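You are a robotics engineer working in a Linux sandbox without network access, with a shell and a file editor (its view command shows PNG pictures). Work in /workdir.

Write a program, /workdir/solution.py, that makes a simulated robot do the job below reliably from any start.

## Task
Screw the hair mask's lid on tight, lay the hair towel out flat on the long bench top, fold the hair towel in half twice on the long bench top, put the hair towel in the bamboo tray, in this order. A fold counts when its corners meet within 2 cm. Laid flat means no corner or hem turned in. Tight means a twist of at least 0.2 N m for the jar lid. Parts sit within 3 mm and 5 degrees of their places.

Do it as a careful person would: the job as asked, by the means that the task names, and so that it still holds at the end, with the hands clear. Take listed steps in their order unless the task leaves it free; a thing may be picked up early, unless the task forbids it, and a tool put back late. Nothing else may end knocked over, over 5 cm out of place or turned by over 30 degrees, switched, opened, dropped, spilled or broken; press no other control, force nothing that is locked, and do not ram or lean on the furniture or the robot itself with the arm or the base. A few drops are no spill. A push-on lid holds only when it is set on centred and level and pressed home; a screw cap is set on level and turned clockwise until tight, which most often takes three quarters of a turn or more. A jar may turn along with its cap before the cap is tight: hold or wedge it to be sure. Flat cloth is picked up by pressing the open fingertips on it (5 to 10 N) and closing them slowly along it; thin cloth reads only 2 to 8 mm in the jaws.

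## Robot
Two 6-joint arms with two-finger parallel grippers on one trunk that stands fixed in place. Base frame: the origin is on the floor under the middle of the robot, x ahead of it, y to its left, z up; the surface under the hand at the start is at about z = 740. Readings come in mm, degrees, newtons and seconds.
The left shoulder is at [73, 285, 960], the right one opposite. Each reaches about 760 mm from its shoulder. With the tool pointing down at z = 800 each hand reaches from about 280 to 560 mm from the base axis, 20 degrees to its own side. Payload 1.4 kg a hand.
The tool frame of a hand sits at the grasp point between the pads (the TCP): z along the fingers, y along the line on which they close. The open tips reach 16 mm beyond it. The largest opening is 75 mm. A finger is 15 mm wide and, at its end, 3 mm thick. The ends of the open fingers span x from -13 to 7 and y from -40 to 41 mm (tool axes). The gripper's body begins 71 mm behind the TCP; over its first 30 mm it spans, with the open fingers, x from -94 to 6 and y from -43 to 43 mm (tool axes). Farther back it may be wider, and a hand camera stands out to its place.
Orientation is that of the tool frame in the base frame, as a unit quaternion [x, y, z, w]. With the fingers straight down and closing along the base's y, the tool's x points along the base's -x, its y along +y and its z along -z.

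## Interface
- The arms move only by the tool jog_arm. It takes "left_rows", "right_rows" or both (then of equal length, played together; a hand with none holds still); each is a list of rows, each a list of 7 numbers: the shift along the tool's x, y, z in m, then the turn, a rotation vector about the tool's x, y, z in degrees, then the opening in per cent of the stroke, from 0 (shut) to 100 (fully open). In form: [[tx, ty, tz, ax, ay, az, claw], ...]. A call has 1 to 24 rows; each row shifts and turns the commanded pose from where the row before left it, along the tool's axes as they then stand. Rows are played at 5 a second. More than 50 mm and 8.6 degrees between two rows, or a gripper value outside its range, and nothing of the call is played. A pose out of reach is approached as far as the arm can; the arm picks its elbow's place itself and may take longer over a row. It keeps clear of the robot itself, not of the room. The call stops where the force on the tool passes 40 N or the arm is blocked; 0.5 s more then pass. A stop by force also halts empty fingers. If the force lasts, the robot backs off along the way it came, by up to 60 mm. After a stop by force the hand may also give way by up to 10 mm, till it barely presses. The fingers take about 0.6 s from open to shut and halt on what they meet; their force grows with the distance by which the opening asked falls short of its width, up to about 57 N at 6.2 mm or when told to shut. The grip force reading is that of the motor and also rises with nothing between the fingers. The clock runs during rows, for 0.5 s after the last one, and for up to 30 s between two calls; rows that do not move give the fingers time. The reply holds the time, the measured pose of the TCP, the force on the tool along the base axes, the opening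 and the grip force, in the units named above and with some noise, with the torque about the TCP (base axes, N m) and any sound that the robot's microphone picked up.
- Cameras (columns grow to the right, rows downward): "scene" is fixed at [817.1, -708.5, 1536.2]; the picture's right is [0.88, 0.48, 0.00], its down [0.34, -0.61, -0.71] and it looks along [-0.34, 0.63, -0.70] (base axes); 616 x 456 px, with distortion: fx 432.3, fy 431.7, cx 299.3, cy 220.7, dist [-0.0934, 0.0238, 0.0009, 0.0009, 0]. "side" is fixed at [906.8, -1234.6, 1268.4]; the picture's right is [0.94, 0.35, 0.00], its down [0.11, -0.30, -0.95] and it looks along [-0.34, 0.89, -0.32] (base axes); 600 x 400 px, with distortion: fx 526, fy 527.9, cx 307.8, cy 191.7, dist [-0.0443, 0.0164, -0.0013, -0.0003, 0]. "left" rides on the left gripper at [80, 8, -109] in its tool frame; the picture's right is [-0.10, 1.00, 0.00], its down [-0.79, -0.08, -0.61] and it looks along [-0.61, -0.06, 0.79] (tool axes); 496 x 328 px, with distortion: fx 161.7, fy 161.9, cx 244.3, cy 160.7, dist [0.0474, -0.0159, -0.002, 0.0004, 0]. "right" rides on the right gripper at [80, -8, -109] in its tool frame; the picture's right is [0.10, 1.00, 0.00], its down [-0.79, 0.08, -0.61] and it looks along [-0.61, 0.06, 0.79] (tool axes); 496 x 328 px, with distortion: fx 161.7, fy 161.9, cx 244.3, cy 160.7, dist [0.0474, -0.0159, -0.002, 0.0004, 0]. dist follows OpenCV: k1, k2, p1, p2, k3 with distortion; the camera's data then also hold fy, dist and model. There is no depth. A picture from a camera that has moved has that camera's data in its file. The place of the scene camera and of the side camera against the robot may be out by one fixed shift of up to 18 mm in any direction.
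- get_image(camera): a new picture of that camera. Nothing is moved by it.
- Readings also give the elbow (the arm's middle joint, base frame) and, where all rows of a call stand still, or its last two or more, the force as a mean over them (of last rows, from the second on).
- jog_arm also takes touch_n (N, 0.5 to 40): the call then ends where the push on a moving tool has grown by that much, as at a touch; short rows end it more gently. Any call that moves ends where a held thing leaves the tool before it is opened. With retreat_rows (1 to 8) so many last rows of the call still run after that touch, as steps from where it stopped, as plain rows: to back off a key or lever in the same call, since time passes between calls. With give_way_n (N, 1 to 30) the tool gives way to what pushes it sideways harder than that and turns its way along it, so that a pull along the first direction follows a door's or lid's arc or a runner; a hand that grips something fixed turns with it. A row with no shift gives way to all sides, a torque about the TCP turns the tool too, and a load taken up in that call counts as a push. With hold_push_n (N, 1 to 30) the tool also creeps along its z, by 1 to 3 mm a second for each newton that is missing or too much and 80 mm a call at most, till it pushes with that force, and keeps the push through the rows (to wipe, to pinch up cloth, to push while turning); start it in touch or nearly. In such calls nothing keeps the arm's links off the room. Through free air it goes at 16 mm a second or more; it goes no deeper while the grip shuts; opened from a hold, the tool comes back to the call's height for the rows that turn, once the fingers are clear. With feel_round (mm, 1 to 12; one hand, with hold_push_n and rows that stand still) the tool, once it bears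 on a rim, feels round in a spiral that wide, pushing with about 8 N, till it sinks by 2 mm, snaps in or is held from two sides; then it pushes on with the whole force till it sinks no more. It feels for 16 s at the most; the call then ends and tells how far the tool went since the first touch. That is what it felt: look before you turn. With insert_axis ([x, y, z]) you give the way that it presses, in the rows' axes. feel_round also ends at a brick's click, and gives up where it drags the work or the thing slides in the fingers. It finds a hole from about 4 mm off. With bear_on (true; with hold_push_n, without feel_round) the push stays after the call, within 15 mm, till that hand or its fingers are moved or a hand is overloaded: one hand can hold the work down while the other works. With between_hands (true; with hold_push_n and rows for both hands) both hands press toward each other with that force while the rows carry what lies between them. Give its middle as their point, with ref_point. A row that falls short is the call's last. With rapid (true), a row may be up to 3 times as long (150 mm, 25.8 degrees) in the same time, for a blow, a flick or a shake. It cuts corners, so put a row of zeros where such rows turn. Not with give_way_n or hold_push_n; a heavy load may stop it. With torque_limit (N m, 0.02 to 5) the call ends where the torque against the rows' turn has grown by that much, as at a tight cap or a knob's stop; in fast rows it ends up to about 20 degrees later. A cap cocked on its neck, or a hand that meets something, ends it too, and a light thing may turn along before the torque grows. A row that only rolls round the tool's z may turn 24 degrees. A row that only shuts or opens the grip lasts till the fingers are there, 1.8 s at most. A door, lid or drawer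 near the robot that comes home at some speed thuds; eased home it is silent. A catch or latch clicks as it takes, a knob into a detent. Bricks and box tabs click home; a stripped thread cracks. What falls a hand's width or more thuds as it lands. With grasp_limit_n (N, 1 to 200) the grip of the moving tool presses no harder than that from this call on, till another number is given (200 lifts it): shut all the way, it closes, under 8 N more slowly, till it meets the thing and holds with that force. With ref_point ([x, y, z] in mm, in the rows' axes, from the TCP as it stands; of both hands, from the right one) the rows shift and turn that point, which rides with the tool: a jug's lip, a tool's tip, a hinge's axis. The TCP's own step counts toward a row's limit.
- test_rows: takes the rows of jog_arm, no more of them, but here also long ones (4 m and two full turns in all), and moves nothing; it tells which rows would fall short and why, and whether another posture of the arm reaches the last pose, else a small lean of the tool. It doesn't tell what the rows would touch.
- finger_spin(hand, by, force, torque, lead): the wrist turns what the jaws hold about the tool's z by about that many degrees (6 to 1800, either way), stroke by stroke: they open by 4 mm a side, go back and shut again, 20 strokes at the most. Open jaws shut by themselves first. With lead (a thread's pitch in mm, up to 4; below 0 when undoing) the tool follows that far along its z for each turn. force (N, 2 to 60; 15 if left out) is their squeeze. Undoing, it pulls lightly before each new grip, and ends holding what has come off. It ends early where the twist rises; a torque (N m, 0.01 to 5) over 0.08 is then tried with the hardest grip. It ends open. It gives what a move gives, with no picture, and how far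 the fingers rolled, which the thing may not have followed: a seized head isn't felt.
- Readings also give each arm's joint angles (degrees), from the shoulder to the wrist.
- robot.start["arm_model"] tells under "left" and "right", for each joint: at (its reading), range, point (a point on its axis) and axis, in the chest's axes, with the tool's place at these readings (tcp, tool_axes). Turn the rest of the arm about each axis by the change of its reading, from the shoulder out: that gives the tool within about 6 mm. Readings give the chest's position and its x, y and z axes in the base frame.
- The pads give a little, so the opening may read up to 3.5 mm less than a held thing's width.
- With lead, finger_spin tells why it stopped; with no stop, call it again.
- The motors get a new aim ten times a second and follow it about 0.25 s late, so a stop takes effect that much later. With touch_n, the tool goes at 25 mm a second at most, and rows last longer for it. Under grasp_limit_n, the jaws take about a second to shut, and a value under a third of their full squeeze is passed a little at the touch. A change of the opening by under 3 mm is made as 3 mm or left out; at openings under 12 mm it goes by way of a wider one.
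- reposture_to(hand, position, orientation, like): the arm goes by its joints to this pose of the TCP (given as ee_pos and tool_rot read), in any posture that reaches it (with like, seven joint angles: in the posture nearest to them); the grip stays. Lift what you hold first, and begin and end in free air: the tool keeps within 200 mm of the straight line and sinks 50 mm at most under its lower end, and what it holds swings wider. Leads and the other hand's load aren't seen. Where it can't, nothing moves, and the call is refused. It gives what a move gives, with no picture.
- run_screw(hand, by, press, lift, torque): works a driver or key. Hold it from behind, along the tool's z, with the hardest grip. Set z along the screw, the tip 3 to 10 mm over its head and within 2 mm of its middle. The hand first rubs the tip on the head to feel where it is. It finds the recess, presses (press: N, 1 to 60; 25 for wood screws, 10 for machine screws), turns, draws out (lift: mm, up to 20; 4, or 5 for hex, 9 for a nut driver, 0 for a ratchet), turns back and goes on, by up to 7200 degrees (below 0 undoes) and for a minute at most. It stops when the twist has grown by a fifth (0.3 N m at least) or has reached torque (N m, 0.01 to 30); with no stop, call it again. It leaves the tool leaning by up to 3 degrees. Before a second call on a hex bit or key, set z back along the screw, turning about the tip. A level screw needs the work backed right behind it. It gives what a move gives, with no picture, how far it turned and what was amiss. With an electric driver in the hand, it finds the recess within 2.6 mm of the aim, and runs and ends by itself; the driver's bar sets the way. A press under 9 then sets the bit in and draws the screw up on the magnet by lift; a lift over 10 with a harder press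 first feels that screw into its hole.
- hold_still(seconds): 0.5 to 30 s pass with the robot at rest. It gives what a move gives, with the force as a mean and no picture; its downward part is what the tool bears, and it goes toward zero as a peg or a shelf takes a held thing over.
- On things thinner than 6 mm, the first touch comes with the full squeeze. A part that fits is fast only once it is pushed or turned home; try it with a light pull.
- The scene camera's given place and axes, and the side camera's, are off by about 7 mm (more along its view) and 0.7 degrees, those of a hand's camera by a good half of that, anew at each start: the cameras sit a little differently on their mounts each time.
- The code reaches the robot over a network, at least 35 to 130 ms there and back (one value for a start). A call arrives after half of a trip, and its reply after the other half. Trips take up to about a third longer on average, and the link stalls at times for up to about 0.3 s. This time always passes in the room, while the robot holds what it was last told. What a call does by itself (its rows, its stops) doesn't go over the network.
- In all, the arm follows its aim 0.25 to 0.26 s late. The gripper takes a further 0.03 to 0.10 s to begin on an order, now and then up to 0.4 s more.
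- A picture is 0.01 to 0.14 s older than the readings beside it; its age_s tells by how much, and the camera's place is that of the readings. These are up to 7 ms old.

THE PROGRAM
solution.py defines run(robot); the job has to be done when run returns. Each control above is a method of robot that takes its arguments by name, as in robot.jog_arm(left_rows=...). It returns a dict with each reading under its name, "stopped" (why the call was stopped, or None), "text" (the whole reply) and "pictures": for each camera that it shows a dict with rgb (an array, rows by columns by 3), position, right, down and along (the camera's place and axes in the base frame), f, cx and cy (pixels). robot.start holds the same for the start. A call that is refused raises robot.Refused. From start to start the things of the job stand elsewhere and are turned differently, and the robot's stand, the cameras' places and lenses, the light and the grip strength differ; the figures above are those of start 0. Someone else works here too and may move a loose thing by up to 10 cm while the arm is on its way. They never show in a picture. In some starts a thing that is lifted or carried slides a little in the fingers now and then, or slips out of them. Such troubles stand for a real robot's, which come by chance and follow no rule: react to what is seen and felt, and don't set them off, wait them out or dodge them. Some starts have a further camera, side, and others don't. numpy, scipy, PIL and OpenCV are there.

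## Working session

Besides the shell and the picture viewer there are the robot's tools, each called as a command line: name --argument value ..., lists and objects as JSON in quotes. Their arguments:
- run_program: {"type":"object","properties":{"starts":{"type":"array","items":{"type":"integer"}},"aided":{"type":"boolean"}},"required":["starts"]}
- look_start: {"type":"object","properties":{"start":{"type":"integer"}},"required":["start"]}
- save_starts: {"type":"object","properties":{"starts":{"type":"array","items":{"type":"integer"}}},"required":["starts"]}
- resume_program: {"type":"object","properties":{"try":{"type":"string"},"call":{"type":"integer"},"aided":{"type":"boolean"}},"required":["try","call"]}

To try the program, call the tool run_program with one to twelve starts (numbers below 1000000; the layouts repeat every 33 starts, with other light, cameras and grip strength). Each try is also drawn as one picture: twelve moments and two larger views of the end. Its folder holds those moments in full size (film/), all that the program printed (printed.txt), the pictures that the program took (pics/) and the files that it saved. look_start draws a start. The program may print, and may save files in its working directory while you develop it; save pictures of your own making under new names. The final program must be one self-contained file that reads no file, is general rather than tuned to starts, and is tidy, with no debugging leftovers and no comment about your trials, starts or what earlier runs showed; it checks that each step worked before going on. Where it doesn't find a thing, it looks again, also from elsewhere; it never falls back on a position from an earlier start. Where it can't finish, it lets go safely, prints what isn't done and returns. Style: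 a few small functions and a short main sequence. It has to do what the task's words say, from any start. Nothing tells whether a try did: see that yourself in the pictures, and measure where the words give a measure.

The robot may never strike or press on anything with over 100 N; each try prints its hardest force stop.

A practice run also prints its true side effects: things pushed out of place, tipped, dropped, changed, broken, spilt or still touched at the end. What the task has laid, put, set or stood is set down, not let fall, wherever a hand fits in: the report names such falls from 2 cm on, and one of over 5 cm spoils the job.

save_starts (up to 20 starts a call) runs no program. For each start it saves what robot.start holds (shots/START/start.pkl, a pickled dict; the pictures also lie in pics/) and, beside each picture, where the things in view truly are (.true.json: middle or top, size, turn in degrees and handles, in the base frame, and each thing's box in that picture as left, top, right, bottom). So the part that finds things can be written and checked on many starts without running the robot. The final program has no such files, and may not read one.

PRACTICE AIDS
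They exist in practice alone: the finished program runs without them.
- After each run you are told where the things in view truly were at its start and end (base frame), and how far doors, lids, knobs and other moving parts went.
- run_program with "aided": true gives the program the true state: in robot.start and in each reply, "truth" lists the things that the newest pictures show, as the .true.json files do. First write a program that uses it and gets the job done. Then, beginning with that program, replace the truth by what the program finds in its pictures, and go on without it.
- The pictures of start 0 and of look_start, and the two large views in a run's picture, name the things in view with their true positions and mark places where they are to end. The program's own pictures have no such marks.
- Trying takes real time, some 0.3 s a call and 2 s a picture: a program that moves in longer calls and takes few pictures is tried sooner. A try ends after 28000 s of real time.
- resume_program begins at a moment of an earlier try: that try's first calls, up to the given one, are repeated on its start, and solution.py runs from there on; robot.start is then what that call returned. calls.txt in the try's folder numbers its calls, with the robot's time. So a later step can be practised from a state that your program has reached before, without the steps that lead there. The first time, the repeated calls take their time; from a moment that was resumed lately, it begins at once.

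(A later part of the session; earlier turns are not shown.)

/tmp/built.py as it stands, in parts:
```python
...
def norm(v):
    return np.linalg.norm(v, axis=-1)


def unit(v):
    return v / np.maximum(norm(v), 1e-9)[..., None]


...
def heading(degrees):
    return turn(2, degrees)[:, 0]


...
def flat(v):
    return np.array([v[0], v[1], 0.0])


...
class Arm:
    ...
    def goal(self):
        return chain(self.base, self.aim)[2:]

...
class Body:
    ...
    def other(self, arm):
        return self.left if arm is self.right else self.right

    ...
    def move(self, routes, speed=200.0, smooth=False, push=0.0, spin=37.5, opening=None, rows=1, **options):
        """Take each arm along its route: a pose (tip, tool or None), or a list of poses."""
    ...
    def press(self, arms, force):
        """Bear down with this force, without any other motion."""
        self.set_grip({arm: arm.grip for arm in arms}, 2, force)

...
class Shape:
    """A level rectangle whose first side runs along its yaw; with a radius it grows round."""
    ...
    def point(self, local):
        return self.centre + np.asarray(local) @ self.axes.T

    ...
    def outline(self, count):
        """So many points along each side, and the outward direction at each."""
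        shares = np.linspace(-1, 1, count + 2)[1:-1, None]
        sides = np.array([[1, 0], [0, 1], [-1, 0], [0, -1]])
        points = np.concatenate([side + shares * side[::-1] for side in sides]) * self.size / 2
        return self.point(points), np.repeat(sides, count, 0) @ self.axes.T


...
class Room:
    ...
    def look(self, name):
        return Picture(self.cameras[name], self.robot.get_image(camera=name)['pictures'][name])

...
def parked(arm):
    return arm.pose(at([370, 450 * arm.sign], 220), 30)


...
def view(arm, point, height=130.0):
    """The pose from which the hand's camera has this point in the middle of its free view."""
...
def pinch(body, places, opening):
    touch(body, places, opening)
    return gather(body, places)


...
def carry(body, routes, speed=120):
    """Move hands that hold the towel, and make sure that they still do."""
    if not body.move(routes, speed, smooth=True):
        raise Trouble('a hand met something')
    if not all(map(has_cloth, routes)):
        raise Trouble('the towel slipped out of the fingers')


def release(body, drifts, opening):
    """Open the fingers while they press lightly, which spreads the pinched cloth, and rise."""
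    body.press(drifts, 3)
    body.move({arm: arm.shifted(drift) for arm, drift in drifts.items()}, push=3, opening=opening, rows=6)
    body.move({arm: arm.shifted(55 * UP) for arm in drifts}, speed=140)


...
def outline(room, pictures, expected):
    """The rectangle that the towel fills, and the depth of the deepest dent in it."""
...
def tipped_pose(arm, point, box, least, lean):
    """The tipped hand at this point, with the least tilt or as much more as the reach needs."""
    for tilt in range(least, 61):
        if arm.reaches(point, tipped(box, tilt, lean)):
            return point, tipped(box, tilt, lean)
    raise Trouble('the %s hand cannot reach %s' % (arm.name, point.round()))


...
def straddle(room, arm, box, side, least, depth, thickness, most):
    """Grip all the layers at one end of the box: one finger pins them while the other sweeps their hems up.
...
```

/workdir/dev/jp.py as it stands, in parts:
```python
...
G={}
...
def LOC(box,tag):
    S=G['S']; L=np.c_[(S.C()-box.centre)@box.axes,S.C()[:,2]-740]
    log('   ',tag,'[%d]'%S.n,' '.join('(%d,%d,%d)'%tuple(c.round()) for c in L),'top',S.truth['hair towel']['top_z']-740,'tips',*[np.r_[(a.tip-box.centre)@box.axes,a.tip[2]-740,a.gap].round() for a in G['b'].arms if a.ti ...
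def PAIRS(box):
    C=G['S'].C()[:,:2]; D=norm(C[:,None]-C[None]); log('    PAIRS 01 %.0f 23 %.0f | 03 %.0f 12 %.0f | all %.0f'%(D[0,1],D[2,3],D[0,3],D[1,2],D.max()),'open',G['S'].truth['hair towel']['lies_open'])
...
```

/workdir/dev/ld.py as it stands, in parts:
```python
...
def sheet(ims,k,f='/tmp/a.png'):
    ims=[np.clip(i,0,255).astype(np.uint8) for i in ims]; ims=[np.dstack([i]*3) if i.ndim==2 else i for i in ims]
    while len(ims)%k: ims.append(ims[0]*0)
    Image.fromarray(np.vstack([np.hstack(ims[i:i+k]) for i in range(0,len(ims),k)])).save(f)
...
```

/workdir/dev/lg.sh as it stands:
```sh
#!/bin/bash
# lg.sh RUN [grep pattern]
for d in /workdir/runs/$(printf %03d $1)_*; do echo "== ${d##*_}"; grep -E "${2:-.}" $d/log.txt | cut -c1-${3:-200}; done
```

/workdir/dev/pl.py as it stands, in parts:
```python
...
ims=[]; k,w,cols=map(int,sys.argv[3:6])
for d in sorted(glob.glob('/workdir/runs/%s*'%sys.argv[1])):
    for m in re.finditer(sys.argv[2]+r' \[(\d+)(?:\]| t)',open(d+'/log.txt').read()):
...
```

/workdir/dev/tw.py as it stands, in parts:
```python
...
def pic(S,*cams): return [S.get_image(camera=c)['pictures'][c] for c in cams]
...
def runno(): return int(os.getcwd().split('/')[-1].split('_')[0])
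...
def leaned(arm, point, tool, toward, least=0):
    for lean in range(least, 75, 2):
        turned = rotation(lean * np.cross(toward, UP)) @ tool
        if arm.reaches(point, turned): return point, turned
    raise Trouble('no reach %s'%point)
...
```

```bash
cd /workdir; bash dev/lg.sh 66; bash dev/lg.sh 67
```

```text
== start13
seen [475.4 -39.4 740. ] 9.761774063110352 [149.9 237.6]
    start [7] (50,98,3) (57,93,5) (58,108,9) (63,84,24) top 35.0 tips
    PAIRS 01 9 23 25 | 03 19 12 15 | all 25 open 0.27
  end right -72 83 hem -117
    touch [12] (50,98,3) (57,93,5) (58,108,9) (63,84,24) top 35.0 tips [  22. -105.   12.   60.]
    down [13] (50,98,3) (57,93,5) (58,107,9) (64,84,24) top 36.0 tips [  21. -105.    7.   60.]
    straddled [18] (52,92,3) (59,87,5) (60,102,10) (65,76,24) top 44.0 tips [ 21. -85.  15.   9.]
    held [19] (52,92,3) (59,87,5) (60,102,10) (65,76,24) top 44.0 tips [ 21. -85.  15.   9.]
    up [23] (101,52,65) (101,59,73) (106,71,72) (113,79,115) top 282.0 tips [ 17. 106. 246.   8.]
    touched [25] (99,65,3) (98,67,8) (99,77,14) (93,59,25) top 201.0 tips [ 17.  52. 170.   8.]
    over [27] (99,79,3) (98,82,8) (95,92,15) (95,70,25) top 55.0 tips [ 21. -80.  27.   8.]
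seen [492.8 -27.4 740. ] -2.3613739013671875 [147.1 241. ]
    start [31] (64,85,3) (62,88,8) (56,97,14) (61,76,25) top 43.0 tips
    PAIRS 01 4 23 21 | 03 9 12 10 | all 21 open 0.26
  end right -70 82 hem -120
    touch [37] (64,85,3) (62,88,8) (56,97,14) (61,76,25) top 43.0 tips [  16. -109.   11.   60.]
    down [38] (64,85,3) (62,88,8) (56,97,14) (61,76,25) top 44.0 tips [  15. -110.    6.   60.]
   STOP 41 stopped in row 4 (right hand): the held thing left the tool; the commanded pose 
    straddled [44] (63,84,3) (61,86,8) (55,95,15) (62,72,25) top 44.0 tips [ 18. -88.  11.   9.]
    held [45] (63,84,3) (61,86,8) (55,95,15) (62,72,25) top 44.0 tips [ 18. -88.  11.   9.]
    up [49] (91,32,48) (94,45,51) (111,78,53) (118,81,94) top 262.0 tips [ 16. 105. 221.   8.]
    touched [51] (72,13,3) (98,66,3) (96,81,8) (96,68,18) top 195.0 tips [ 18.  50. 160.   8.]
    over [53] (74,14,3) (83,79,3) (73,91,9) (77,74,16) top 48.0 tips [ 19. -83.  16.   8.]
[150.8 238. ]
    end [57] (74,14,3) (83,79,3) (72,90,8) (77,74,17) top 45.0 tips [-27. -13. 194.  60.]
    PAIRS 01 65 23 18 | 03 59 12 16 | all 76 open 0.24
== start13
seen [475.4 -39.4 740. ] 9.761774063110352 [149.9 237.6]
    start [7] (50,98,3) (57,93,5) (58,108,9) (63,84,24) top 35.0 tips
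    PAIRS 01 9 23 25 | 03 19 12 15 | all 25 open 0.27
pinch [('right', 14.3, 1)]
    held [17] (50,89,3) (57,84,5) (56,95,13) (62,69,24) top 45.0 tips [ -2. -75.  14.  14.]
    up [21] (112,85,98) (112,87,112) (107,104,118) (107,112,156) top 294.0 tips [ -5. 114. 246.  13.]
    touched [23] (78,27,8) (88,45,20) (83,61,26) (90,68,64) top 217.0 tips [ -5.  56. 177.  13.]
    over [25] (81,29,3) (83,43,5) (74,51,15) (76,45,25) top 61.0 tips [ -1. -75.  30.  13.]
seen [489.9 -49.1 740. ] 7.125016689300537 [158.8 220.8]
    start [29] (67,49,3) (67,62,5) (58,68,15) (61,64,25) top 46.0 tips
    PAIRS 01 13 23 5 | 03 16 12 11 | all 21 open 0.24
pinch [('right', 15.2, 2)]
    held [39] (71,37,3) (73,50,5) (64,58,15) (69,44,23) top 54.0 tips [  2. -66.  15.  15.]
    up [43] (101,141,159) (117,147,150) (107,156,149) (107,158,197) top 290.0 tips [ -6. 122. 244.  15.]
    touched [45] (80,85,67) (93,90,55) (81,102,56) (94,103,102) top 220.0 tips [ -4.  66. 176.  15.]
    over [47] (74,-6,3) (76,46,3) (66,52,9) (73,43,16) top 63.0 tips [ -0. -66.  27.  15.]
[156. 224.]
    end [51] (75,6,3) (74,58,3) (64,65,9) (72,56,16) top 53.0 tips
    PAIRS 01 53 23 12 | 03 50 12 12 | all 60 open 0.23
```

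```bash
cd /workdir; ls runs/067_start13/pics runs/066_start13/pics; ls dev/*.py | head -60
```

```text
runs/066_start13/pics:
204_right.json
204_right.png
206_scene.json
206_scene.png
207_left.json
207_left.png
208_right.json
208_right.png
209_right.json
209_right.png
211_right.json
211_right.png
213_right.json
213_right.png
224_right.json
224_right.png
227_right.json
227_right.png
228_scene.json
228_scene.png
230_right.json
230_right.png
232_right.json
232_right.png
236_right.json
236_right.png
239_right.json
239_right.png
252_right.json
252_right.png
255_right.json
255_right.png
256_scene.json
256_scene.png
258_right.json
258_right.png
260_right.json
260_right.png
264_right.json
264_right.png

runs/067_start13/pics:
204_right.json
204_right.png
206_scene.json
206_scene.png
207_left.json
207_left.png
208_right.json
208_right.png
209_right.json
209_right.png
211_right.json
211_right.png
222_right.json
222_right.png
225_right.json
225_right.png
226_scene.json
226_scene.png
228_right.json
228_right.png
230_right.json
230_right.png
235_right.json
235_right.png
246_right.json
246_right.png
249_right.json
249_right.png
250_scene.json
250_scene.png
252_right.json
252_right.png
254_right.json
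254_right.png
259_right.json
259_right.png
dev/_e.py
dev/build.py
dev/cal.py
dev/cam.py
dev/dry.py
dev/dv.py
dev/ed.py
dev/fake.py
dev/fit0.py
dev/fit1.py
dev/job_all.py
dev/job_jar.py
dev/job_towel.py
dev/jp.py
dev/ld.py
dev/lib0.py
dev/lidfit.py
dev/mp.py
dev/ms.py
dev/pl.py
dev/ps.py
dev/stiff.py
dev/t.py
dev/t_cal2.py
dev/t_dry.py
dev/t_dry2.py
dev/t_extra.py
dev/t_find.py
dev/t_lay.py
dev/t_lean.py
dev/t_mask.py
dev/t_mid.py
dev/t_ortho.py
dev/t_reach.py
dev/t_sheets.py
dev/t_site.py
dev/t_strip.py
dev/t_truthfit.py
dev/t_votes.py
dev/tips.py
dev/tmp.py
dev/tw.py
dev/tw_old.py
```

```bash
cd /workdir; cat dev/ms.py; cat > dev/sheet.py <<'EOF'
import sys,cv2,numpy as np,glob
# sheet.py RUN cols num num ... -> /tmp/s.png
d=glob.glob('/workdir/runs/%s*'%sys.argv[1])[0]; cols=int(sys.argv[2]); ims=[]
for n in sys.argv[3:]:
    f=glob.glob('%s/pics/%03d_*.png'%(d,int(n)))[0]; im=cv2.resize(cv2.imread(f),(496,328))
    cv2.putText(im,f.split('/')[-1][:-4],(4,14),0,0.5,(0,255,255),1); ims.append(im)
while len(ims)%cols: ims.append(0*ims[0])
cv2.imwrite('/tmp/s.png',np.vstack([np.hstack(ims[i:i+cols]) for i in range(0,len(ims),cols)]))
EOF
python dev/sheet.py 067 3 211 222 225 228 230 235 246 249 259
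```

```text
import sys,glob,cv2,numpy as np
sys.path.insert(0,'/workdir')
# ms.py run width pat:idx ... ; one row per start, chosen pictures
rows=[];w=int(sys.argv[2])
for run in sorted(glob.glob('/workdir/runs/%03d_*'%int(sys.argv[1]))):
    row=[]
    for spec in sys.argv[3:]:
        pat,i=spec.split(':'); fs=sorted(glob.glob(run+'/pics/*'+pat+'.png') if '/' not in pat else glob.glob(run+'/'+pat))
        c=np.zeros((w*2//3,w,3),np.uint8)
        if -len(fs)<=int(i)<len(fs):
            im=cv2.imread(fs[int(i)]); g=min(2.0,200/np.percentile(im,97)); im=np.clip(im*max(g,1),0,255).astype(np.uint8)
            s=min(w/im.shape[1],c.shape[0]/im.shape[0]); im=cv2.resize(im,None,fx=s,fy=s,interpolation=cv2.INTER_AREA); c[:im.shape[0],:im.shape[1]]=im[:c.shape[0],:w]
            cv2.putText(c,run.split('start')[-1]+' '+fs[int(i)].split('/')[-1][:-4],(4,14),0,0.45,(0,255,255),1)
        row.append(c)
    rows.append(np.hstack(row))
if len(sys.argv)==4:
    k=1600//w
    while len(rows)%k: rows.append(rows[0]*0)
    rows=[np.hstack(rows[i:i+k]) for i in range(0,len(rows),k)]
cv2.imwrite('/tmp/a.png',np.vstack(rows))
```

View /tmp/s.png

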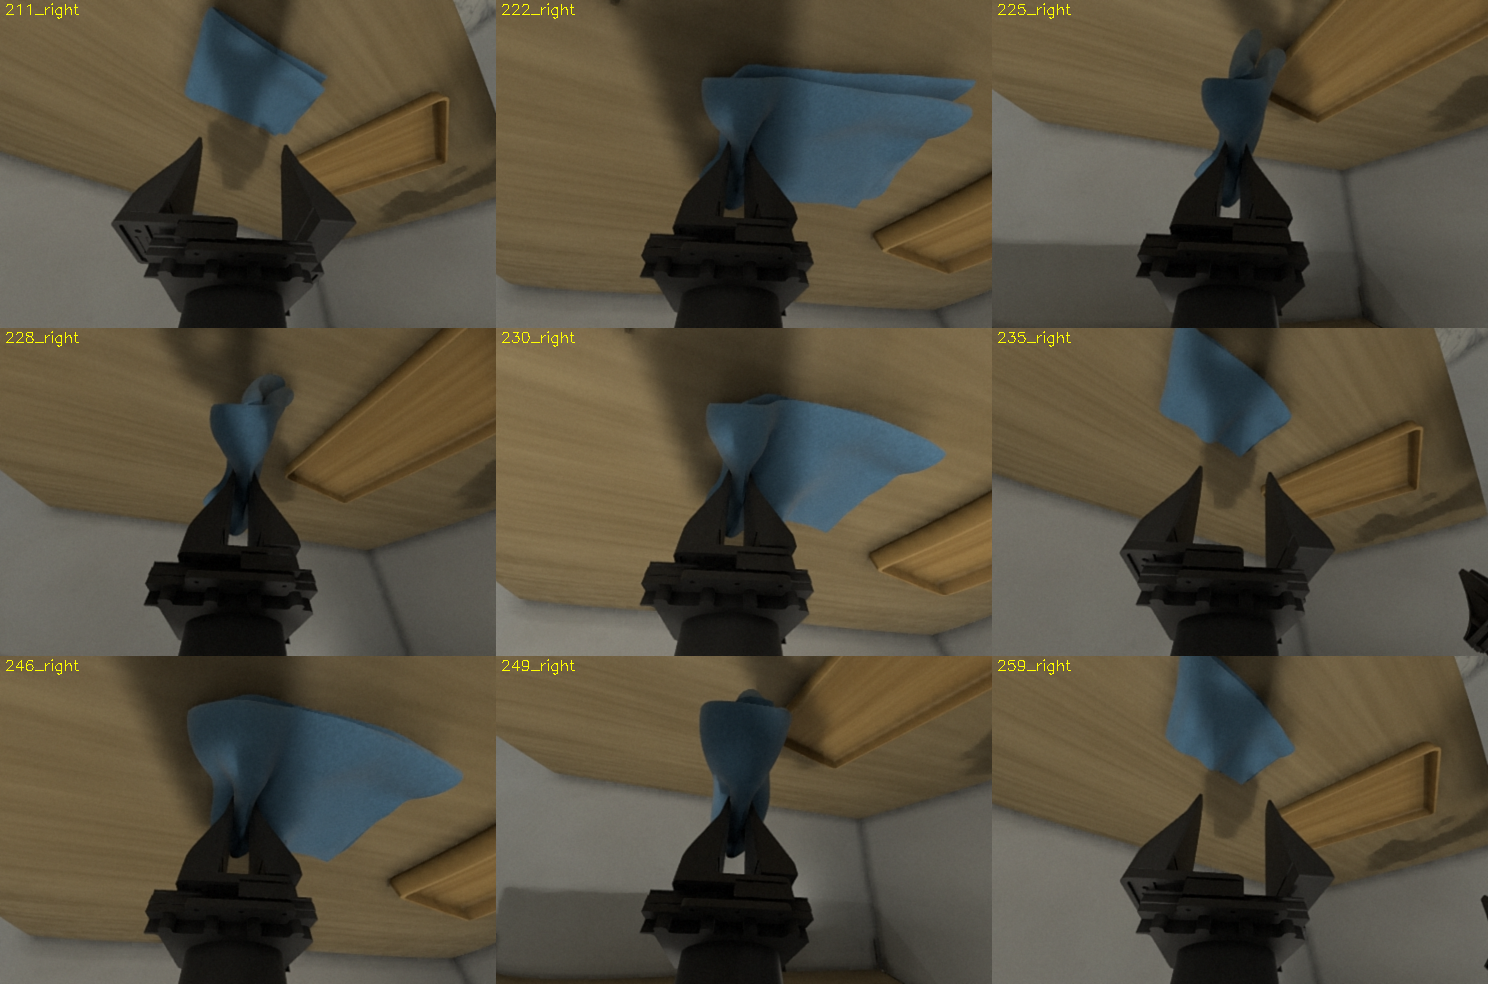

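```bash
cd /workdir; cat > solution.py <<'EOF'
import sys; sys.path.insert(0,'/workdir/dev')
from tw import *
@guard
def run(S,room,b):
    G['b']=b; room.places={CLOSED:np.array([250,-560,740.])}; room.slack=30
    pic(S,'right'); C=S.C(); box=Shape(C[0]-62*heading(15)-115*heading(105),15,(131,218))
    V=runno(); a=b.right; a.grip=75
    b.move({b.other(a):parked(b.other(a)),a:view(a,box.centre,200)})
    for rep in range(2):
        box=outline(room,[room.look(a.name)],box)[0]; log('seen',box.centre,box.yaw,box.size); sz=box.size; box=Shape(box.centre,box.yaw,(131,sz[1])); LOC(box,'start'); PAIRS(box)
        yaw=box.yaw+(90 if V==68 else 0)
        pinch(b,{a:(box.point([0,0]),yaw,np.zeros(3))},60)
        pic(S,a.name); LOC(box,'held')
        start,tool=a.goal()
        carry(b,{a:[leaned(a,start+140*UP,tool,unit(flat(start-a.base)))]}); pic(S,a.name,'scene'); LOC(box,'up')
        carry(b,{a:(start+40*UP,tool)},80); pic(S,a.name); LOC(box,'touched')
        carry(b,{a:(start+6*UP,tool)},80); pic(S,a.name); LOC(box,'over')
        release(b,{a:np.zeros(3)},66)
        b.move({a:view(a,box.centre,200)})
    log(outline(room,[room.look(a.name)],box)[0].size); LOC(box,'end'); PAIRS(box)
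EOF
```

```text
(no output)
```

resume_program --try "runs/057_start13" --call 170 --aided true

```text
start 13: the program ran to its end; ended at 291 s after 51 calls; force stops 0; side effects: none; picture: runs/068_start13/film.png
truly, at the start (base frame, mm): hair mask jar middle [363.0, -487.0, 768.0], turned 156.0 degrees; jar lid middle [368.0, -353.0, 753.0], turned -7.0 degrees; hair towel middle [632.0, -355.0, 760.0], its own corners [[559.0, -262.0, 743.0], [686.0, -261.0, 743.0], [757.0, -326.0, 752.0], [597.0, -461.0, 750.0]], 28% lying open; long bench top top [635.0, 135.0, 740.0], turned -90.0 degrees; towel basket top [472.0, 290.0, 745.0], turned -104.0 degrees; jar board middle [343.0, -277.0, 744.0], turned -111.0 degrees; bamboo tray middle [472.0, 290.0, 755.0], turned -104.0 degrees
truly, at the end (base frame, mm): hair mask jar middle [363.0, -487.0, 768.0], turned 156.0 degrees; jar lid middle [368.0, -354.0, 753.0], turned -7.0 degrees; hair towel middle [493.0, -43.0, 761.0], its own corners [[510.0, 45.0, 743.0], [539.0, 52.0, 743.0], [541.0, 70.0, 753.0], [547.0, 48.0, 761.0]], 22% lying open; long bench top top [635.0, 135.0, 740.0], turned -90.0 degrees; towel basket top [472.0, 290.0, 745.0], turned -104.0 degrees; bamboo tray middle [472.0, 290.0, 755.0], turned -104.0 degrees; jar board middle [343.0, -277.0, 744.0], turned -111.0 degrees
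```

resume_program --try "runs/057_start13" --call 170 --aided true

```text
start 13: the program ran to its end; ended at 282 s after 51 calls; force stops 0; side effects: none; picture: runs/069_start13/film.png
truly, at the start (base frame, mm): hair mask jar middle [363.0, -487.0, 768.0], turned 156.0 degrees; jar lid middle [368.0, -353.0, 753.0], turned -7.0 degrees; hair towel middle [632.0, -355.0, 760.0], its own corners [[559.0, -262.0, 743.0], [686.0, -261.0, 743.0], [757.0, -326.0, 752.0], [597.0, -461.0, 750.0]], 28% lying open; long bench top top [635.0, 135.0, 740.0], turned -90.0 degrees; towel basket top [472.0, 290.0, 745.0], turned -104.0 degrees; jar board middle [343.0, -277.0, 744.0], turned -111.0 degrees; bamboo tray middle [472.0, 290.0, 755.0], turned -104.0 degrees
truly, at the end (base frame, mm): hair mask jar middle [363.0, -487.0, 768.0], turned 156.0 degrees; jar lid middle [368.0, -354.0, 753.0], turned -7.0 degrees; hair towel middle [485.0, -53.0, 765.0], its own corners [[440.0, 29.0, 743.0], [541.0, -22.0, 744.0], [538.0, 17.0, 743.0], [540.0, 18.0, 753.0]], 18% lying open; long bench top top [635.0, 135.0, 740.0], turned -90.0 degrees; towel basket top [472.0, 290.0, 745.0], turned -104.0 degrees; bamboo tray middle [472.0, 290.0, 755.0], turned -104.0 degrees; jar board middle [343.0, -277.0, 744.0], turned -111.0 degrees
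```

```bash
cd /workdir; bash dev/lg.sh 68; bash dev/lg.sh 69; ls runs/068_start13/pics/*png | xargs -n1 basename | tr '\n' ' '
```

```text
== start13
seen [475.4 -39.6 740. ] 9.761774063110352 [149.9 237.8]
    start [7] (50,99,3) (57,93,5) (58,108,9) (63,84,24) top 35.0 tips
    PAIRS 01 9 23 25 | 03 19 12 15 | all 25 open 0.27
pinch [('right', 15.0, 1)]
    held [17] (56,85,3) (60,79,6) (64,93,12) (63,68,22) top 52.0 tips [ 1. -1. 13. 15.]
    up [20] (22,83,88) (26,79,96) (41,92,114) (45,70,128) top 173.0 tips [ -4.  -5. 142.  14.]
    touched [22] (25,88,3) (39,81,6) (52,92,21) (53,70,34) top 79.0 tips [ 0. -2. 47. 14.]
    over [24] (35,82,3) (62,64,3) (69,79,13) (62,59,24) top 63.0 tips [ 2. -4. 27. 14.]
seen [493.2 -38.2 740. ] 2.095252513885498 [146.8 223. ]
    start [29] (6,83,3) (46,81,3) (46,97,8) (50,78,20) top 44.0 tips
    PAIRS 01 40 23 18 | 03 44 12 16 | all 44 open 0.22
pinch [('right', 19.2, 2)]
    held [39] (11,83,3) (43,75,3) (48,92,10) (45,71,20) top 51.0 tips [-4.  2. 12. 19.]
    up [42] (19,72,116) (32,72,122) (43,86,136) (39,67,147) top 174.0 tips [ -9.  -4. 135.  19.]
    touched [44] (27,76,25) (41,77,31) (51,91,44) (48,73,56) top 85.0 tips [-2.  2. 48. 19.]
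    over [46] (25,74,3) (42,74,6) (49,89,18) (46,71,29) top 57.0 tips [-3. -1. 19. 19.]
[144. 232.]
    end [51] (20,83,3) (49,88,3) (52,106,13) (57,84,21) top 49.0 tips
    PAIRS 01 30 23 23 | 03 37 12 18 | all 40 open 0.22
== start13
seen [475.4 -39.6 740. ] 9.761774063110352 [149.9 237.8]
    start [7] (50,99,3) (57,93,5) (58,108,9) (63,84,24) top 35.0 tips
    PAIRS 01 9 23 25 | 03 19 12 15 | all 25 open 0.27
pinch [('right', 10.4, 1)]
    held [17] (52,87,3) (58,82,5) (58,96,9) (54,71,26) top 46.0 tips [-2. -0. 13. 10.]
    up [20] (6,78,3) (65,11,57) (67,28,56) (64,33,90) top 170.0 tips [ -5.  -5. 138.  10.]
    touched [22] (-12,101,3) (66,21,13) (67,47,22) (66,29,30) top 80.0 tips [ 1. -3. 50. 10.]
    over [24] (-7,104,3) (66,18,13) (69,44,24) (64,26,33) top 67.0 tips [-0. -2. 33. 10.]
seen [489.8 -28.5 740. ] 6.709836959838867 [185.4 193.8]
    start [29] (-27,96,3) (50,13,12) (55,40,20) (49,28,28) top 58.0 tips
    PAIRS 01 113 23 14 | 03 102 12 28 | all 113 open 0.2
pinch [('right', 16.3, 6)]
    held [39] (-23,91,3) (51,14,12) (46,45,23) (20,34,41) top 63.0 tips [-2. -0. 20. 16.]
    up [42] (-53,63,3) (50,5,120) (42,41,116) (17,38,153) top 186.0 tips [ -4.  -1. 143.  16.]
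    touched [44] (-52,65,3) (53,5,26) (47,40,20) (23,40,60) top 93.0 tips [ 1.  2. 53. 16.]
    over [46] (-51,67,3) (53,12,8) (48,40,3) (21,39,37) top 69.0 tips [-1.  1. 27. 16.]
[201.1 165.4]
    end [51] (-43,63,3) (52,0,4) (53,40,3) (55,40,13) top 71.0 tips
    PAIRS 01 113 23 2 | 03 101 12 39 | all 113 open 0.18
204_right.png 206_scene.png 207_left.png 208_right.png 209_right.png 211_right.png 222_right.png 224_right.png 225_scene.png 227_right.png 229_right.png 235_right.png 246_right.png 248_right.png 249_scene.png 251_right.png 253_right.png 258_right.png 
```

```bash
cd /workdir; for s in 40 41 44 47; do echo "== $s"; awk '/after the second fold \[/{p=1} p{print} /^TRAY|TROUBLE/{p=0}' runs/063_start$s/log.txt | grep -E "second fold \[|straddled|up \[|over \[|bench \[|tray \[|PAIRS|  end " | sed 's/ open.*//; s/  */ /g' | cut -c1-130 | head -32; done
```

```text
== 40
CHECK after the second fold [144.5 236.4] dent 16 at [6.3 3.2] 3.3
 after the second fold [289] (58,111,3) (65,107,7) (64,113,17) (62,90,27) top 41.0 tips [-12. -3. 195. 50.]
 PAIRS 01 8 23 24 | 03 22 12 7 | all 24
 end left -67 75 hem 104
 straddled [301] (52,57,9) (62,63,18) (63,66,26) (54,68,46) top 54.0 tips [22. 48. 12. 12.]
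 up [302] (50,22,221) (60,28,231) (60,30,239) (52,32,259) top 262.0 tips [ 20. 12. 224. 12.]
 over [307] (31,64,15) (40,70,26) (40,72,34) (32,75,54) top 58.0 tips [-0. 55. 20. 12.]
CHECK on the bench [146.4 238.4] dent 12 at [-10.3 -23.4] 4.8
 on the bench [310] (32,83,3) (39,95,10) (39,105,15) (35,95,33) top 41.0 tips [-17. 38. 193. 70.]
 PAIRS 01 14 23 11 | 03 12 12 10 | all 23
 end left -69 88 hem 121
 straddled [326] (52,70,9) (62,76,17) (65,80,25) (58,89,50) top 59.0 tips [38. 65. 11. 13.]
 up [327] (48,35,222) (58,40,231) (60,43,239) (52,52,265) top 269.0 tips [ 35. 29. 225. 12.]
 over [335] (11,55,23) (22,57,34) (24,57,43) (10,59,68) top 71.0 tips [-3. 53. 25. 11.]
CHECK in the tray [144.9 240. ] dent 38 at [-29.9 -0.9] 11.8
 in the tray [338] (12,91,8) (14,101,10) (14,112,10) (8,94,26) top 52.0 tips [ -1. -9. 198. 70.]
 PAIRS 01 10 23 19 | 03 5 12 11 | all 21
CHECK after the second fold [144.2 236. ] dent 14 at [2.3 6.8] 2.0
 after the second fold [534] (61,109,3) (64,107,7) (67,115,15) (66,101,21) top 34.0 tips [ -7. -4. 198. 50.]
 PAIRS 01 4 23 14 | 03 9 12 9 | all 14
 end left -66 83 hem 106
 straddled [547] (60,59,6) (62,66,16) (65,69,24) (60,77,51) top 58.0 tips [32. 52. 11. 12.]
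 up [548] (57,22,220) (59,27,231) (62,30,239) (57,39,265) top 269.0 tips [ 30. 15. 226. 12.]
 over [552] (28,60,14) (30,67,25) (33,70,33) (28,80,59) top 62.0 tips [-1. 55. 20. 12.]
CHECK on the bench [142.2 237. ] dent 18 at [-23.7 -9.5] 5.1
 on the bench [555] (29,100,3) (29,107,6) (30,115,8) (26,105,22) top 29.0 tips [-13. 26. 193. 70.]
 PAIRS 01 8 23 11 | 03 6 12 8 | all 16
 end left -67 79 hem 121
 straddled [571] (63,75,9) (65,78,16) (66,81,16) (54,94,53) top 56.0 tips [26. 69. 11. 13.]
 up [572] (62,36,225) (64,39,232) (65,43,233) (52,53,269) top 269.0 tips [ 26. 30. 226. 13.]
 over [580] (32,60,21) (35,61,30) (37,63,33) (20,63,69) top 69.0 tips [-1. 56. 25. 12.]
CHECK in the tray [144.8 226.8] dent 34 at [-16.7 -5.1] 7.6
== 41
CHECK after the second fold [151.7 234.1] dent 14 at [ 5.8 14.1] -0.3
 after the second fold [319] (74,100,28) (53,117,17) (67,102,8) (65,108,3) top 39.0 tips [ 1. -0. 199. 50.]
 PAIRS 01 27 23 7 | 03 13 12 21 | all 27
 end left -77 81 hem 86
 end left -78 80 hem 86
 straddled [337] (66,62,55) (50,57,23) (60,55,17) (58,56,3) top 58.0 tips [22. 38. 6. 12.]
 up [338] (64,20,269) (50,14,237) (61,11,231) (59,11,214) top 269.0 tips [ 25. -4. 221. 12.]
 over [343] (41,81,68) (25,75,37) (35,72,31) (33,72,13) top 68.0 tips [-0. 57. 20. 12.]
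CHECK on the bench [149. 226.9] dent 38 at [-20. -6.4] 2.1
 on the bench [346] (41,110,31) (19,115,3) (32,100,3) (32,86,3) top 38.0 tips [-16. 10. 193. 70.]
 PAIRS 01 23 23 14 | 03 25 12 20 | all 32
CHECK after the second fold [149.3 244.2] dent 19 at [ 6.4 12.9] 3.5
 after the second fold [896] (66,108,11) (75,116,3) (60,90,22) (39,116,14) top 39.0 tips [ 1. -1. 192. 50.]
 PAIRS 01 12 23 33 | 03 27 12 30 | all 36
 end left -73 69 hem 96
 end left -75 68 hem 95
 straddled [910] (62,66,21) (65,71,9) (57,59,43) (38,59,21) top 54.0 tips [14. 42. 8. 13.]
 up [911] (60,27,233) (64,32,221) (55,19,256) (37,19,233) top 262.0 tips [ 13. 3. 223. 12.]
 over [917] (45,80,29) (48,85,17) (40,72,52) (21,72,30) top 60.0 tips [-2. 56. 20. 12.]
CHECK on the bench [148. 231.2] dent 34 at [-12.6 -5.3] 4.3
 on the bench [920] (48,105,10) (56,104,3) (43,100,17) (19,116,8) top 41.0 tips [-13. 12. 193. 70.]
 PAIRS 01 8 23 29 | 03 31 12 13 | all 38
 end left -73 68 hem 110
 straddled [937] (67,79,15) (75,69,6) (63,84,47) (43,70,13) top 58.0 tips [18. 57. 7. 14.]
 up [938] (62,38,229) (70,30,219) (59,44,261) (37,30,227) top 271.0 tips [ 15. 17. 225. 13.]
 over [944] (41,81,30) (52,75,17) (36,81,65) (22,71,29) top 70.0 tips [ 0. 57. 20. 13.]
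CHECK in the tray [157.3 231. ] dent 25 at [-15.7 17.3] 6.8
 in the tray [947] (45,108,13) (57,98,8) (35,110,20) (15,124,11) top 46.0 tips [ 3. 12. 200. 70.]
 PAIRS 01 16 23 24 | 03 34 12 25 | all 50
== 44
CHECK after the second fold [145.8 235.1] dent 10 at [ 4.8 -0.6] 1.2
 after the second fold [334] (67,103,8) (66,94,3) (57,103,20) (58,108,13) top 36.0 tips [-19. -11. 199. 50.]
 PAIRS 01 9 23 5 | 03 10 12 13 | all 16
 end left -76 64 hem 106
 straddled [350] (65,65,15) (67,59,8) (51,84,57) (57,68,21) top 59.0 tips [16. 53. 12. 11.]
 up [351] (58,27,229) (61,21,222) (46,46,271) (52,30,236) top 274.0 tips [ 9. 16. 228. 11.]
 over [354] (47,65,22) (49,58,14) (34,85,63) (40,69,28) top 66.0 tips [ 1. 56. 19. 11.]
CHECK on the bench [141.9 232.2] dent 30 at [-18.1 -9. ] 5.1
 on the bench [357] (46,107,4) (49,94,3) (34,112,19) (40,111,8) top 33.0 tips [-10. 13. 198. 70.]
 PAIRS 01 14 23 6 | 03 7 12 24 | all 24
 end left -65 73 hem 115
 straddled [373] (69,73,5) (70,68,7) (62,81,33) (66,79,11) top 53.0 tips [21. 63. 10. 13.]
 up [374] (67,36,219) (69,31,220) (59,42,247) (64,41,225) top 262.0 tips [ 19. 24. 225. 12.]
 over [382] (38,64,19) (43,60,14) (32,68,56) (39,70,26) top 66.0 tips [-1. 53. 23. 11.]
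CHECK in the tray [144.7 234. ] dent 23 at [-21.6 6.4] 7.3
 in the tray [385] (44,95,8) (48,82,12) (22,105,20) (36,101,14) top 42.0 tips [ 2. 1. 200. 70.]
 PAIRS 01 13 23 14 | 03 10 12 34 | all 34
== 47
CHECK after the second fold [145.9 235.2] dent 14 at [2.3 5.3] 0.7
 after the second fold [317] (58,111,3) (61,109,8) (58,118,14) (51,103,22) top 45.0 tips [-19. -6. 197. 50.]
 PAIRS 01 3 23 16 | 03 10 12 9 | all 16
 end left -70 64 hem 104
 straddled [330] (46,75,2) (52,67,11) (55,71,19) (43,80,53) top 53.0 tips [11. 52. 10. 13.]
 up [331] (44,34,208) (51,30,227) (54,34,235) (42,44,269) top 269.0 tips [ 11. 16. 227. 12.]
 over [334] (32,74,3) (40,69,20) (43,72,28) (31,82,63) top 63.0 tips [ 1. 55. 19. 12.]
CHECK on the bench [147.1 226. ] dent 24 at [-17.1 -13.3] 4.0
 on the bench [337] (36,83,3) (41,93,3) (40,108,3) (32,105,30) top 37.0 tips [-11. 15. 199. 70.]
 PAIRS 01 11 23 9 | 03 22 12 15 | all 25
 end left -68 84 hem 111
 straddled [350] (54,65,4) (61,65,12) (63,69,4) (54,85,36) top 53.0 tips [31. 57. 8. 15.]
 up [351] (54,26,222) (60,26,230) (62,30,223) (53,47,254) top 271.0 tips [ 31. 20. 228. 15.]
 over [358] (20,63,17) (28,61,22) (30,66,19) (16,78,65) top 71.0 tips [ 0. 57. 21. 14.]
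CHECK in the tray [148.3 229.1] dent 13 at [-27.1 12.5] 8.9
 in the tray [361] (21,79,8) (26,100,14) (26,107,11) (15,106,41) top 46.0 tips [ 1. 4. 195. 70.]
 PAIRS 01 22 23 11 | 03 27 12 7 | all 29
CHECK after the second fold [144.9 238. ] dent 14 at [2.9 1.1] 1.1
 after the second fold [521] (55,111,3) (60,108,11) (56,115,19) (55,87,25) top 39.0 tips
 PAIRS 01 5 23 28 | 03 24 12 8 | all 28
 end left -73 64 hem 105
 straddled [536] (48,65,7) (56,73,17) (52,72,28) (44,75,48) top 50.0 tips [12. 51. 12. 12.]
 up [537] (47,24,219) (54,33,229) (49,33,240) (41,36,259) top 259.0 tips [ 11. 12. 225. 12.]
 over [540] (35,67,14) (43,77,24) (39,75,36) (31,79,55) top 55.0 tips [ 1. 56. 19. 12.]
CHECK on the bench [142. 235.4] dent 21 at [-12.2 -11.5] 5.7
 on the bench [543] (40,102,3) (45,109,7) (41,117,9) (37,101,23) top 33.0 tips [-14. 14. 193. 70.]
 PAIRS 01 9 23 16 | 03 3 12 9 | all 16
 end left -67 73 hem 119
 straddled [558] (63,79,9) (69,84,12) (66,87,13) (54,98,49) top 54.0 tips [22. 68. 9. 16.]
 up [559] (60,38,226) (66,42,229) (62,47,230) (50,57,265) top 268.0 tips [ 19. 28. 227. 15.]
 over [567] (37,67,18) (39,72,22) (38,77,28) (25,77,67) top 67.0 tips [-1. 57. 23. 12.]
CHECK in the tray [141.8 231.7] dent 8 at [-13.7 8.3] 6.7
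```

```bash
cd /workdir; cat >> dev/tw.py <<'EOF'
def state(S,box,tag):
    """corner offsets (lateral, along, z) against their mean, in layer order"""
    C=S.C(); L=(C-C.mean(0))@box.axes; D=norm(C[:,None,:2]-C[None,:,:2])
    log('##',tag,'along',L[:,1].round(),'lat',L[:,0].round(),'z',(C[:,2]-740).round(),'| pairs %.0f all %.0f'%(max(D[0,1],D[2,3],D[0,3],D[1,2]),D.max()))
EOF
cat > solution.py <<'EOF'
import sys; sys.path.insert(0,'/workdir/dev')
from tw import *
@guard
def run(S,room,b):
    G['b']=b; room.places={CLOSED:np.array([250,-560,740.])}; room.slack=30
    pic(S,'right'); C=S.C(); box=Shape(C[0]-62*heading(15)-115*heading(105),15,(131,218))
    V=runno(); side=-1 if V==72 else 1; a=b.right if side<0 else b.left; a.grip=75; dv.GRIP_DEPTH=52. if side>0 else 70.
    b.move({b.other(a):parked(b.other(a)),a:view(a,box.centre,200)})
    home=None
    for rep in range(4):
        box=outline(room,[room.look(a.name)],box)[0]; sz=box.size; box=Shape(box.centre,box.yaw,(131,sz[1])); state(S,box,'V%d rep %d'%(V,rep))
        if rep==3: break
        out=side*box.axes[:,1]
        tilt,inside=straddle(room,a,box,side,0,62 if side>0 else 42,10,30 if side>0 else 20); L=side*(30 if side>0 else 20)
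        start=a.goal()[0]
        if home is None: home=start-(25 if side>0 else -10)*box.axes[:,0]*1
        def route(o,*stops): return {a:[tipped_pose(a,at(o+y*out,h),box,tilt,L) for y,h in stops]}
        if side>0:
            carry(b,{a:route(start,(-2,30),(-16,120),(-36,235))[a]+route(home,(-120,235),(-180,235))[a]}); LOC(box,'up')
        if V==70:
            carry(b,route(home,(-180,187),(-125,160),(-60,95),(-35,60)),100); pic(S,a.name); LOC(box,'over')
            b.move(route(home,(15,40)),opening=40,rows=12); pic(S,a.name); LOC(box,'mid')
            b.move(route(home,(45,40)),opening=70,rows=4); b.move(route(home,(45,110)),speed=120)
        if V==71:
            carry(b,route(home,(-180,187),(-125,160),(-55,95),(-15,36),(0,20)),100)
            b.move(route(home,(27,20)),opening=70,rows=8); b.move(route(home,(27,80)),speed=120); pic(S,a.name); state(S,box,'   released')
            def iron(gap,h): return {a:tipped_pose(a,at(home+(-30+gap/2)*out+12*box.axes[:,0],h),box,tilt,0)}
            b.move(iron(8,60),opening=8); b.move(iron(8,14),speed=60); b.press([a],4)
            b.move(iron(75,12),opening=75,push=4,rows=10); b.move(iron(75,80))
        if V==72:
            carry(b,{a:route(start,(-2,30),(-16,120),(-36,245))[a]+route(home,(-120,245),(-245,235))[a]}); LOC(box,'up')
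            carry(b,route(home,(-235,212),(-135,178)),100); pic(S,a.name); LOC(box,'touched')
            carry(b,route(home,(-70,115),(-15,36),(0,20)),100); pic(S,a.name); LOC(box,'over')
            b.move(route(home,(20,20)),opening=60,rows=8); b.move(route(home,(20,110)),speed=120)
        b.move({a:view(a,box.centre,200)})
EOF
```

```text
(no output)
```

resume_program --try "runs/057_start13" --call 170 --aided true

```text
start 13: the program ran to its end; ended at 328 s after 70 calls; force stops 0; side effects: hair towel is still touched; picture: runs/070_start13/film.png
truly, at the start (base frame, mm): hair mask jar middle [363.0, -487.0, 768.0], turned 156.0 degrees; jar lid middle [368.0, -353.0, 753.0], turned -7.0 degrees; hair towel middle [632.0, -355.0, 760.0], its own corners [[559.0, -262.0, 743.0], [686.0, -261.0, 743.0], [757.0, -326.0, 752.0], [597.0, -461.0, 750.0]], 28% lying open; long bench top top [635.0, 135.0, 740.0], turned -90.0 degrees; towel basket top [472.0, 290.0, 745.0], turned -104.0 degrees; jar board middle [343.0, -277.0, 744.0], turned -111.0 degrees; bamboo tray middle [472.0, 290.0, 755.0], turned -104.0 degrees
truly, at the end (base frame, mm): hair mask jar middle [363.0, -487.0, 768.0], turned 156.0 degrees; jar lid middle [368.0, -354.0, 753.0], turned -7.0 degrees; hair towel middle [469.0, -53.0, 753.0], its own corners [[473.0, 40.0, 744.0], [472.0, 42.0, 753.0], [470.0, 43.0, 760.0], [467.0, 44.0, 791.0]], 24% lying open; long bench top top [635.0, 135.0, 740.0], turned -90.0 degrees; towel basket top [472.0, 290.0, 745.0], turned -104.0 degrees; bamboo tray middle [472.0, 290.0, 755.0], turned -104.0 degrees; jar board middle [343.0, -277.0, 744.0], turned -111.0 degrees
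```

resume_program --try "runs/057_start13" --call 170 --aided true

```text
start 13: the program ran to its end; ended at 342 s after 76 calls; force stops 0; side effects: hair towel is still touched; picture: runs/071_start13/film.png
truly, at the start (base frame, mm): hair mask jar middle [363.0, -487.0, 768.0], turned 156.0 degrees; jar lid middle [368.0, -353.0, 753.0], turned -7.0 degrees; hair towel middle [632.0, -355.0, 760.0], its own corners [[559.0, -262.0, 743.0], [686.0, -261.0, 743.0], [757.0, -326.0, 752.0], [597.0, -461.0, 750.0]], 28% lying open; long bench top top [635.0, 135.0, 740.0], turned -90.0 degrees; towel basket top [472.0, 290.0, 745.0], turned -104.0 degrees; jar board middle [343.0, -277.0, 744.0], turned -111.0 degrees; bamboo tray middle [472.0, 290.0, 755.0], turned -104.0 degrees
truly, at the end (base frame, mm): hair mask jar middle [363.0, -487.0, 768.0], turned 156.0 degrees; jar lid middle [368.0, -354.0, 753.0], turned -7.0 degrees; hair towel middle [472.0, -50.0, 753.0], its own corners [[466.0, 34.0, 748.0], [474.0, 41.0, 754.0], [472.0, 46.0, 760.0], [466.0, 48.0, 793.0]], 24% lying open; long bench top top [635.0, 135.0, 740.0], turned -90.0 degrees; towel basket top [472.0, 290.0, 745.0], turned -104.0 degrees; bamboo tray middle [472.0, 290.0, 755.0], turned -104.0 degrees; jar board middle [343.0, -277.0, 744.0], turned -111.0 degrees
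```

resume_program --try "runs/057_start13" --call 170 --aided true

```text
start 13: the program ran to its end; ended at 341 s after 77 calls; force stops 0; side effects: none; picture: runs/072_start13/film.png
truly, at the start (base frame, mm): hair mask jar middle [363.0, -487.0, 768.0], turned 156.0 degrees; jar lid middle [368.0, -353.0, 753.0], turned -7.0 degrees; hair towel middle [632.0, -355.0, 760.0], its own corners [[559.0, -262.0, 743.0], [686.0, -261.0, 743.0], [757.0, -326.0, 752.0], [597.0, -461.0, 750.0]], 28% lying open; long bench top top [635.0, 135.0, 740.0], turned -90.0 degrees; towel basket top [472.0, 290.0, 745.0], turned -104.0 degrees; jar board middle [343.0, -277.0, 744.0], turned -111.0 degrees; bamboo tray middle [472.0, 290.0, 755.0], turned -104.0 degrees
truly, at the end (base frame, mm): hair mask jar middle [363.0, -487.0, 768.0], turned 156.0 degrees; jar lid middle [368.0, -354.0, 753.0], turned -7.0 degrees; hair towel middle [518.0, -34.0, 752.0], its own corners [[615.0, 14.0, 743.0], [613.0, 48.0, 743.0], [595.0, 68.0, 747.0], [596.0, 46.0, 763.0]], 27% lying open; long bench top top [635.0, 135.0, 740.0], turned -90.0 degrees; towel basket top [472.0, 290.0, 745.0], turned -104.0 degrees; bamboo tray middle [472.0, 290.0, 755.0], turned -104.0 degrees; jar board middle [343.0, -277.0, 744.0], turned -111.0 degrees
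```

```bash
cd /workdir; for r in 70 71 72; do bash dev/lg.sh $r '##|ERR|up |over|mid|touched' 130; done
```

```text
== start13
## V70 rep 0 along [  2.  -3.  12. -12.] lat [-7.  0.  1.  6.] z [ 3.  5.  9. 24.] | pairs 25 all 25
    up [23] (21,-89,224) (19,-89,237) (20,-85,241) (3,-86,266) top 266.0 tips [ -14. -113.  218.   14.]
    over [25] (29,49,44) (32,51,56) (35,55,60) (31,55,90) top 90.0 tips [-10.  36.  49.  14.]
    mid [27] (22,117,12) (29,109,31) (33,113,37) (35,91,58) top 58.0 tips [-12.  86.  31.  40.]
## V70 rep 1 along [-4.  2. 10. -8.] lat [-4. -1.  1.  4.] z [ 3.  7.  9. 25.] | pairs 18 all 18
    up [48] (50,-90,229) (42,-90,239) (38,-87,243) (15,-90,261) top 261.0 tips [  22. -113.  216.   14.]
    over [50] (64,51,40) (63,53,53) (66,56,59) (63,59,89) top 89.0 tips [26. 38. 47. 14.]
    mid [52] (53,123,3) (57,117,26) (59,117,39) (62,99,51) top 51.0 tips [25. 90. 29. 40.]
## V70 rep 2 along [-4.  4.  8. -8.] lat [-1. -2. -0.  3.] z [ 3.  5. 10. 27.] | pairs 17 all 17
ERROR File "solution.py", line 17, in route def route(o,*stops): return {a:[tipped_pose(a,at(o+y*out,h),box,tilt,L) for y,h in sto
== start13
## V71 rep 0 along [  2.  -3.  12. -12.] lat [-7.  0.  1.  6.] z [ 3.  5.  9. 24.] | pairs 25 all 25
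    up [22] (25,-91,209) (20,-87,221) (19,-85,230) (4,-87,251) top 251.0 tips [ -11. -113.  206.   13.]
##    released along [-6. -2. 10. -2.] lat [-3. -0. -0.  4.] z [ 3.  7.  6. 24.] | pairs 13 all 17
## V71 rep 1 along [-6. -1. 11. -3.] lat [-5. -1.  2.  4.] z [ 3.  8.  7. 24.] | pairs 14 all 18
    up [50] (45,-98,232) (34,-98,240) (36,-95,240) (7,-95,264) top 264.0 tips [  20. -118.  219.   13.]
##    released along [-6. -2.  9. -1.] lat [-3.  0. -1.  4.] z [ 3.  7.  4. 24.] | pairs 12 all 16
## V71 rep 2 along [-7. -3. 11. -2.] lat [-5. -1.  1.  5.] z [ 3.  8.  6. 23.] | pairs 14 all 19
ERROR File "solution.py", line 17, in route def route(o,*stops): return {a:[tipped_pose(a,at(o+y*out,h),box,tilt,L) for y,h in sto
== start13
## V72 rep 0 along [  2.  -3.  12. -12.] lat [-7.  0.  1.  6.] z [ 3.  5.  9. 24.] | pairs 25 all 25
    up [21] (97,87,47) (100,94,56) (122,123,58) (125,128,99) top 265.0 tips [ 21. 163. 224.   8.]
    touched [23] (112,83,3) (112,89,6) (111,104,11) (108,82,25) top 203.0 tips [ 23.  52. 169.   8.]
    over [25] (102,87,3) (99,93,7) (93,104,15) (97,76,24) top 49.0 tips [ 23. -80.  21.   8.]
## V72 rep 1 along [ -3.   3.  14. -13.] lat [ 5.  1. -7.  1.] z [ 3.  7. 15. 24.] | pairs 28 all 28
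    up [46] (68,66,48) (69,79,53) (90,99,59) (95,107,93) top 264.0 tips [  7. 158. 220.   8.]
    touched [48] (101,66,3) (104,83,3) (102,91,7) (99,70,24) top 201.0 tips [ 10.  46. 167.   8.]
    over [50] (91,77,3) (86,94,4) (81,98,13) (85,74,23) top 46.0 tips [ 12. -86.  19.   8.]
## V72 rep 2 along [ -9.   8.  12. -11.] lat [ 6. -1. -6.  0.] z [ 3.  4. 13. 23.] | pairs 24 all 24
    up [69] (35,49,49) (41,70,53) (75,91,60) (81,97,94) top 262.0 tips [  4. 156. 218.   8.]
    touched [71] (95,40,3) (101,74,3) (92,101,4) (91,81,18) top 189.0 tips [  2.  43. 158.   8.]
    over [73] (95,51,3) (89,86,3) (70,105,7) (73,83,23) top 51.0 tips [  7. -84.  17.   8.]
## V72 rep 3 along [-26.   6.  21.  -0.] lat [ 17.   7. -15.  -9.] z [ 3.  3.  7. 23.] | pairs 37 all 58
```

```bash
cd /workdir; grep -nE "turned|regrip|STOP|^up|TROUBLE|stock" runs/063_start45/log.txt | cut -c1-210 | tail -12; cat runs/063_start45/printed.txt | tail -3; grep -l "left the tool" runs/*/log.txt | wc -l; grep -hE "slip|lost" runs/*/log.txt | cut -c1-100 | sort | uniq -c | sort -rn | head
```

```text
25:regrip [121] lid-jar [ 0.  0. 26.] tilts 0 0 yaws -169.0 -148.0 jar-tip [ 2.9 -8. ] tip [ 379.1 -131.    50.1] roll 10.3 Tz 0.01 gap 56.4 (75.0, array([369. , 451.3, 954.8]))
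26:   STOP 123 stopped in row 10 (right hand): the held thing left the tool; the commanded pose
27:up [126] lid-jar [ 0.  0. 26.] tilts 0 0 yaws -169.0 -149.0 jar-tip [14.4  3.7] tip [ 370.6 -149.7  206.3] roll 10.1 Tz -0.01 gap 0.0 
28:TROUBLE 126 the lid slipped out of the hand
30:stock incomplete <dv.Shape object at 0x7f43fd5599d0> <dv.Shape object at 0x7f43fd5591d0> <dv.Shape object at 0x7f43fd559b50> {<dv.Round object at 0x7f43e79d0440>: None, <dv.Round object at 0x7f43e7fd9bd0>: a
31:stock incomplete <dv.Shape object at 0x7f43e9bdb9d0> <dv.Shape object at 0x7f43e77b9ed0> <dv.Shape object at 0x7f43fd559150> {<dv.Round object at 0x7f43e79d0440>: None, <dv.Round object at 0x7f43e7fd9bd0>: N
32:stock incomplete <dv.Shape object at 0x7f43e77ba650> <dv.Shape object at 0x7f43fd558bd0> <dv.Shape object at 0x7f43fd5599d0> {<dv.Round object at 0x7f43e79d0440>: None, <dv.Round object at 0x7f43e7fd9bd0>: a
33:TROUBLE 192 not all things can be found on the bench
35:stock incomplete <dv.Shape object at 0x7f43fd559650> <dv.Shape object at 0x7f43e77b9e50> <dv.Shape object at 0x7f43fd5591d0> {<dv.Round object at 0x7f43e79d0440>: None, <dv.Round object at 0x7f43e7fd9bd0>: a
36:stock incomplete <dv.Shape object at 0x7f43e79dfed0> <dv.Shape object at 0x7f43fd558bd0> <dv.Shape object at 0x7f43fd559650> {<dv.Round object at 0x7f43e79d0440>: None, <dv.Round object at 0x7f43e7fd9bd0>: N
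37:stock incomplete <dv.Shape object at 0x7f43e77b9f50> <dv.Shape object at 0x7f43fd5591d0> <dv.Shape object at 0x7f43e9bdb9d0> {<dv.Round object at 0x7f43e79d0440>: None, <dv.Round object at 0x7f43e7fd9bd0>: a
38:TROUBLE 258 not all things can be found on the bench
Stopped, as not all things can be found on the bench: the lid is not screwed on tight; the towel is not laid flat, folded twice and put in the tray.
31
      1 TROUBLE 126 the lid slipped out of the hand
```

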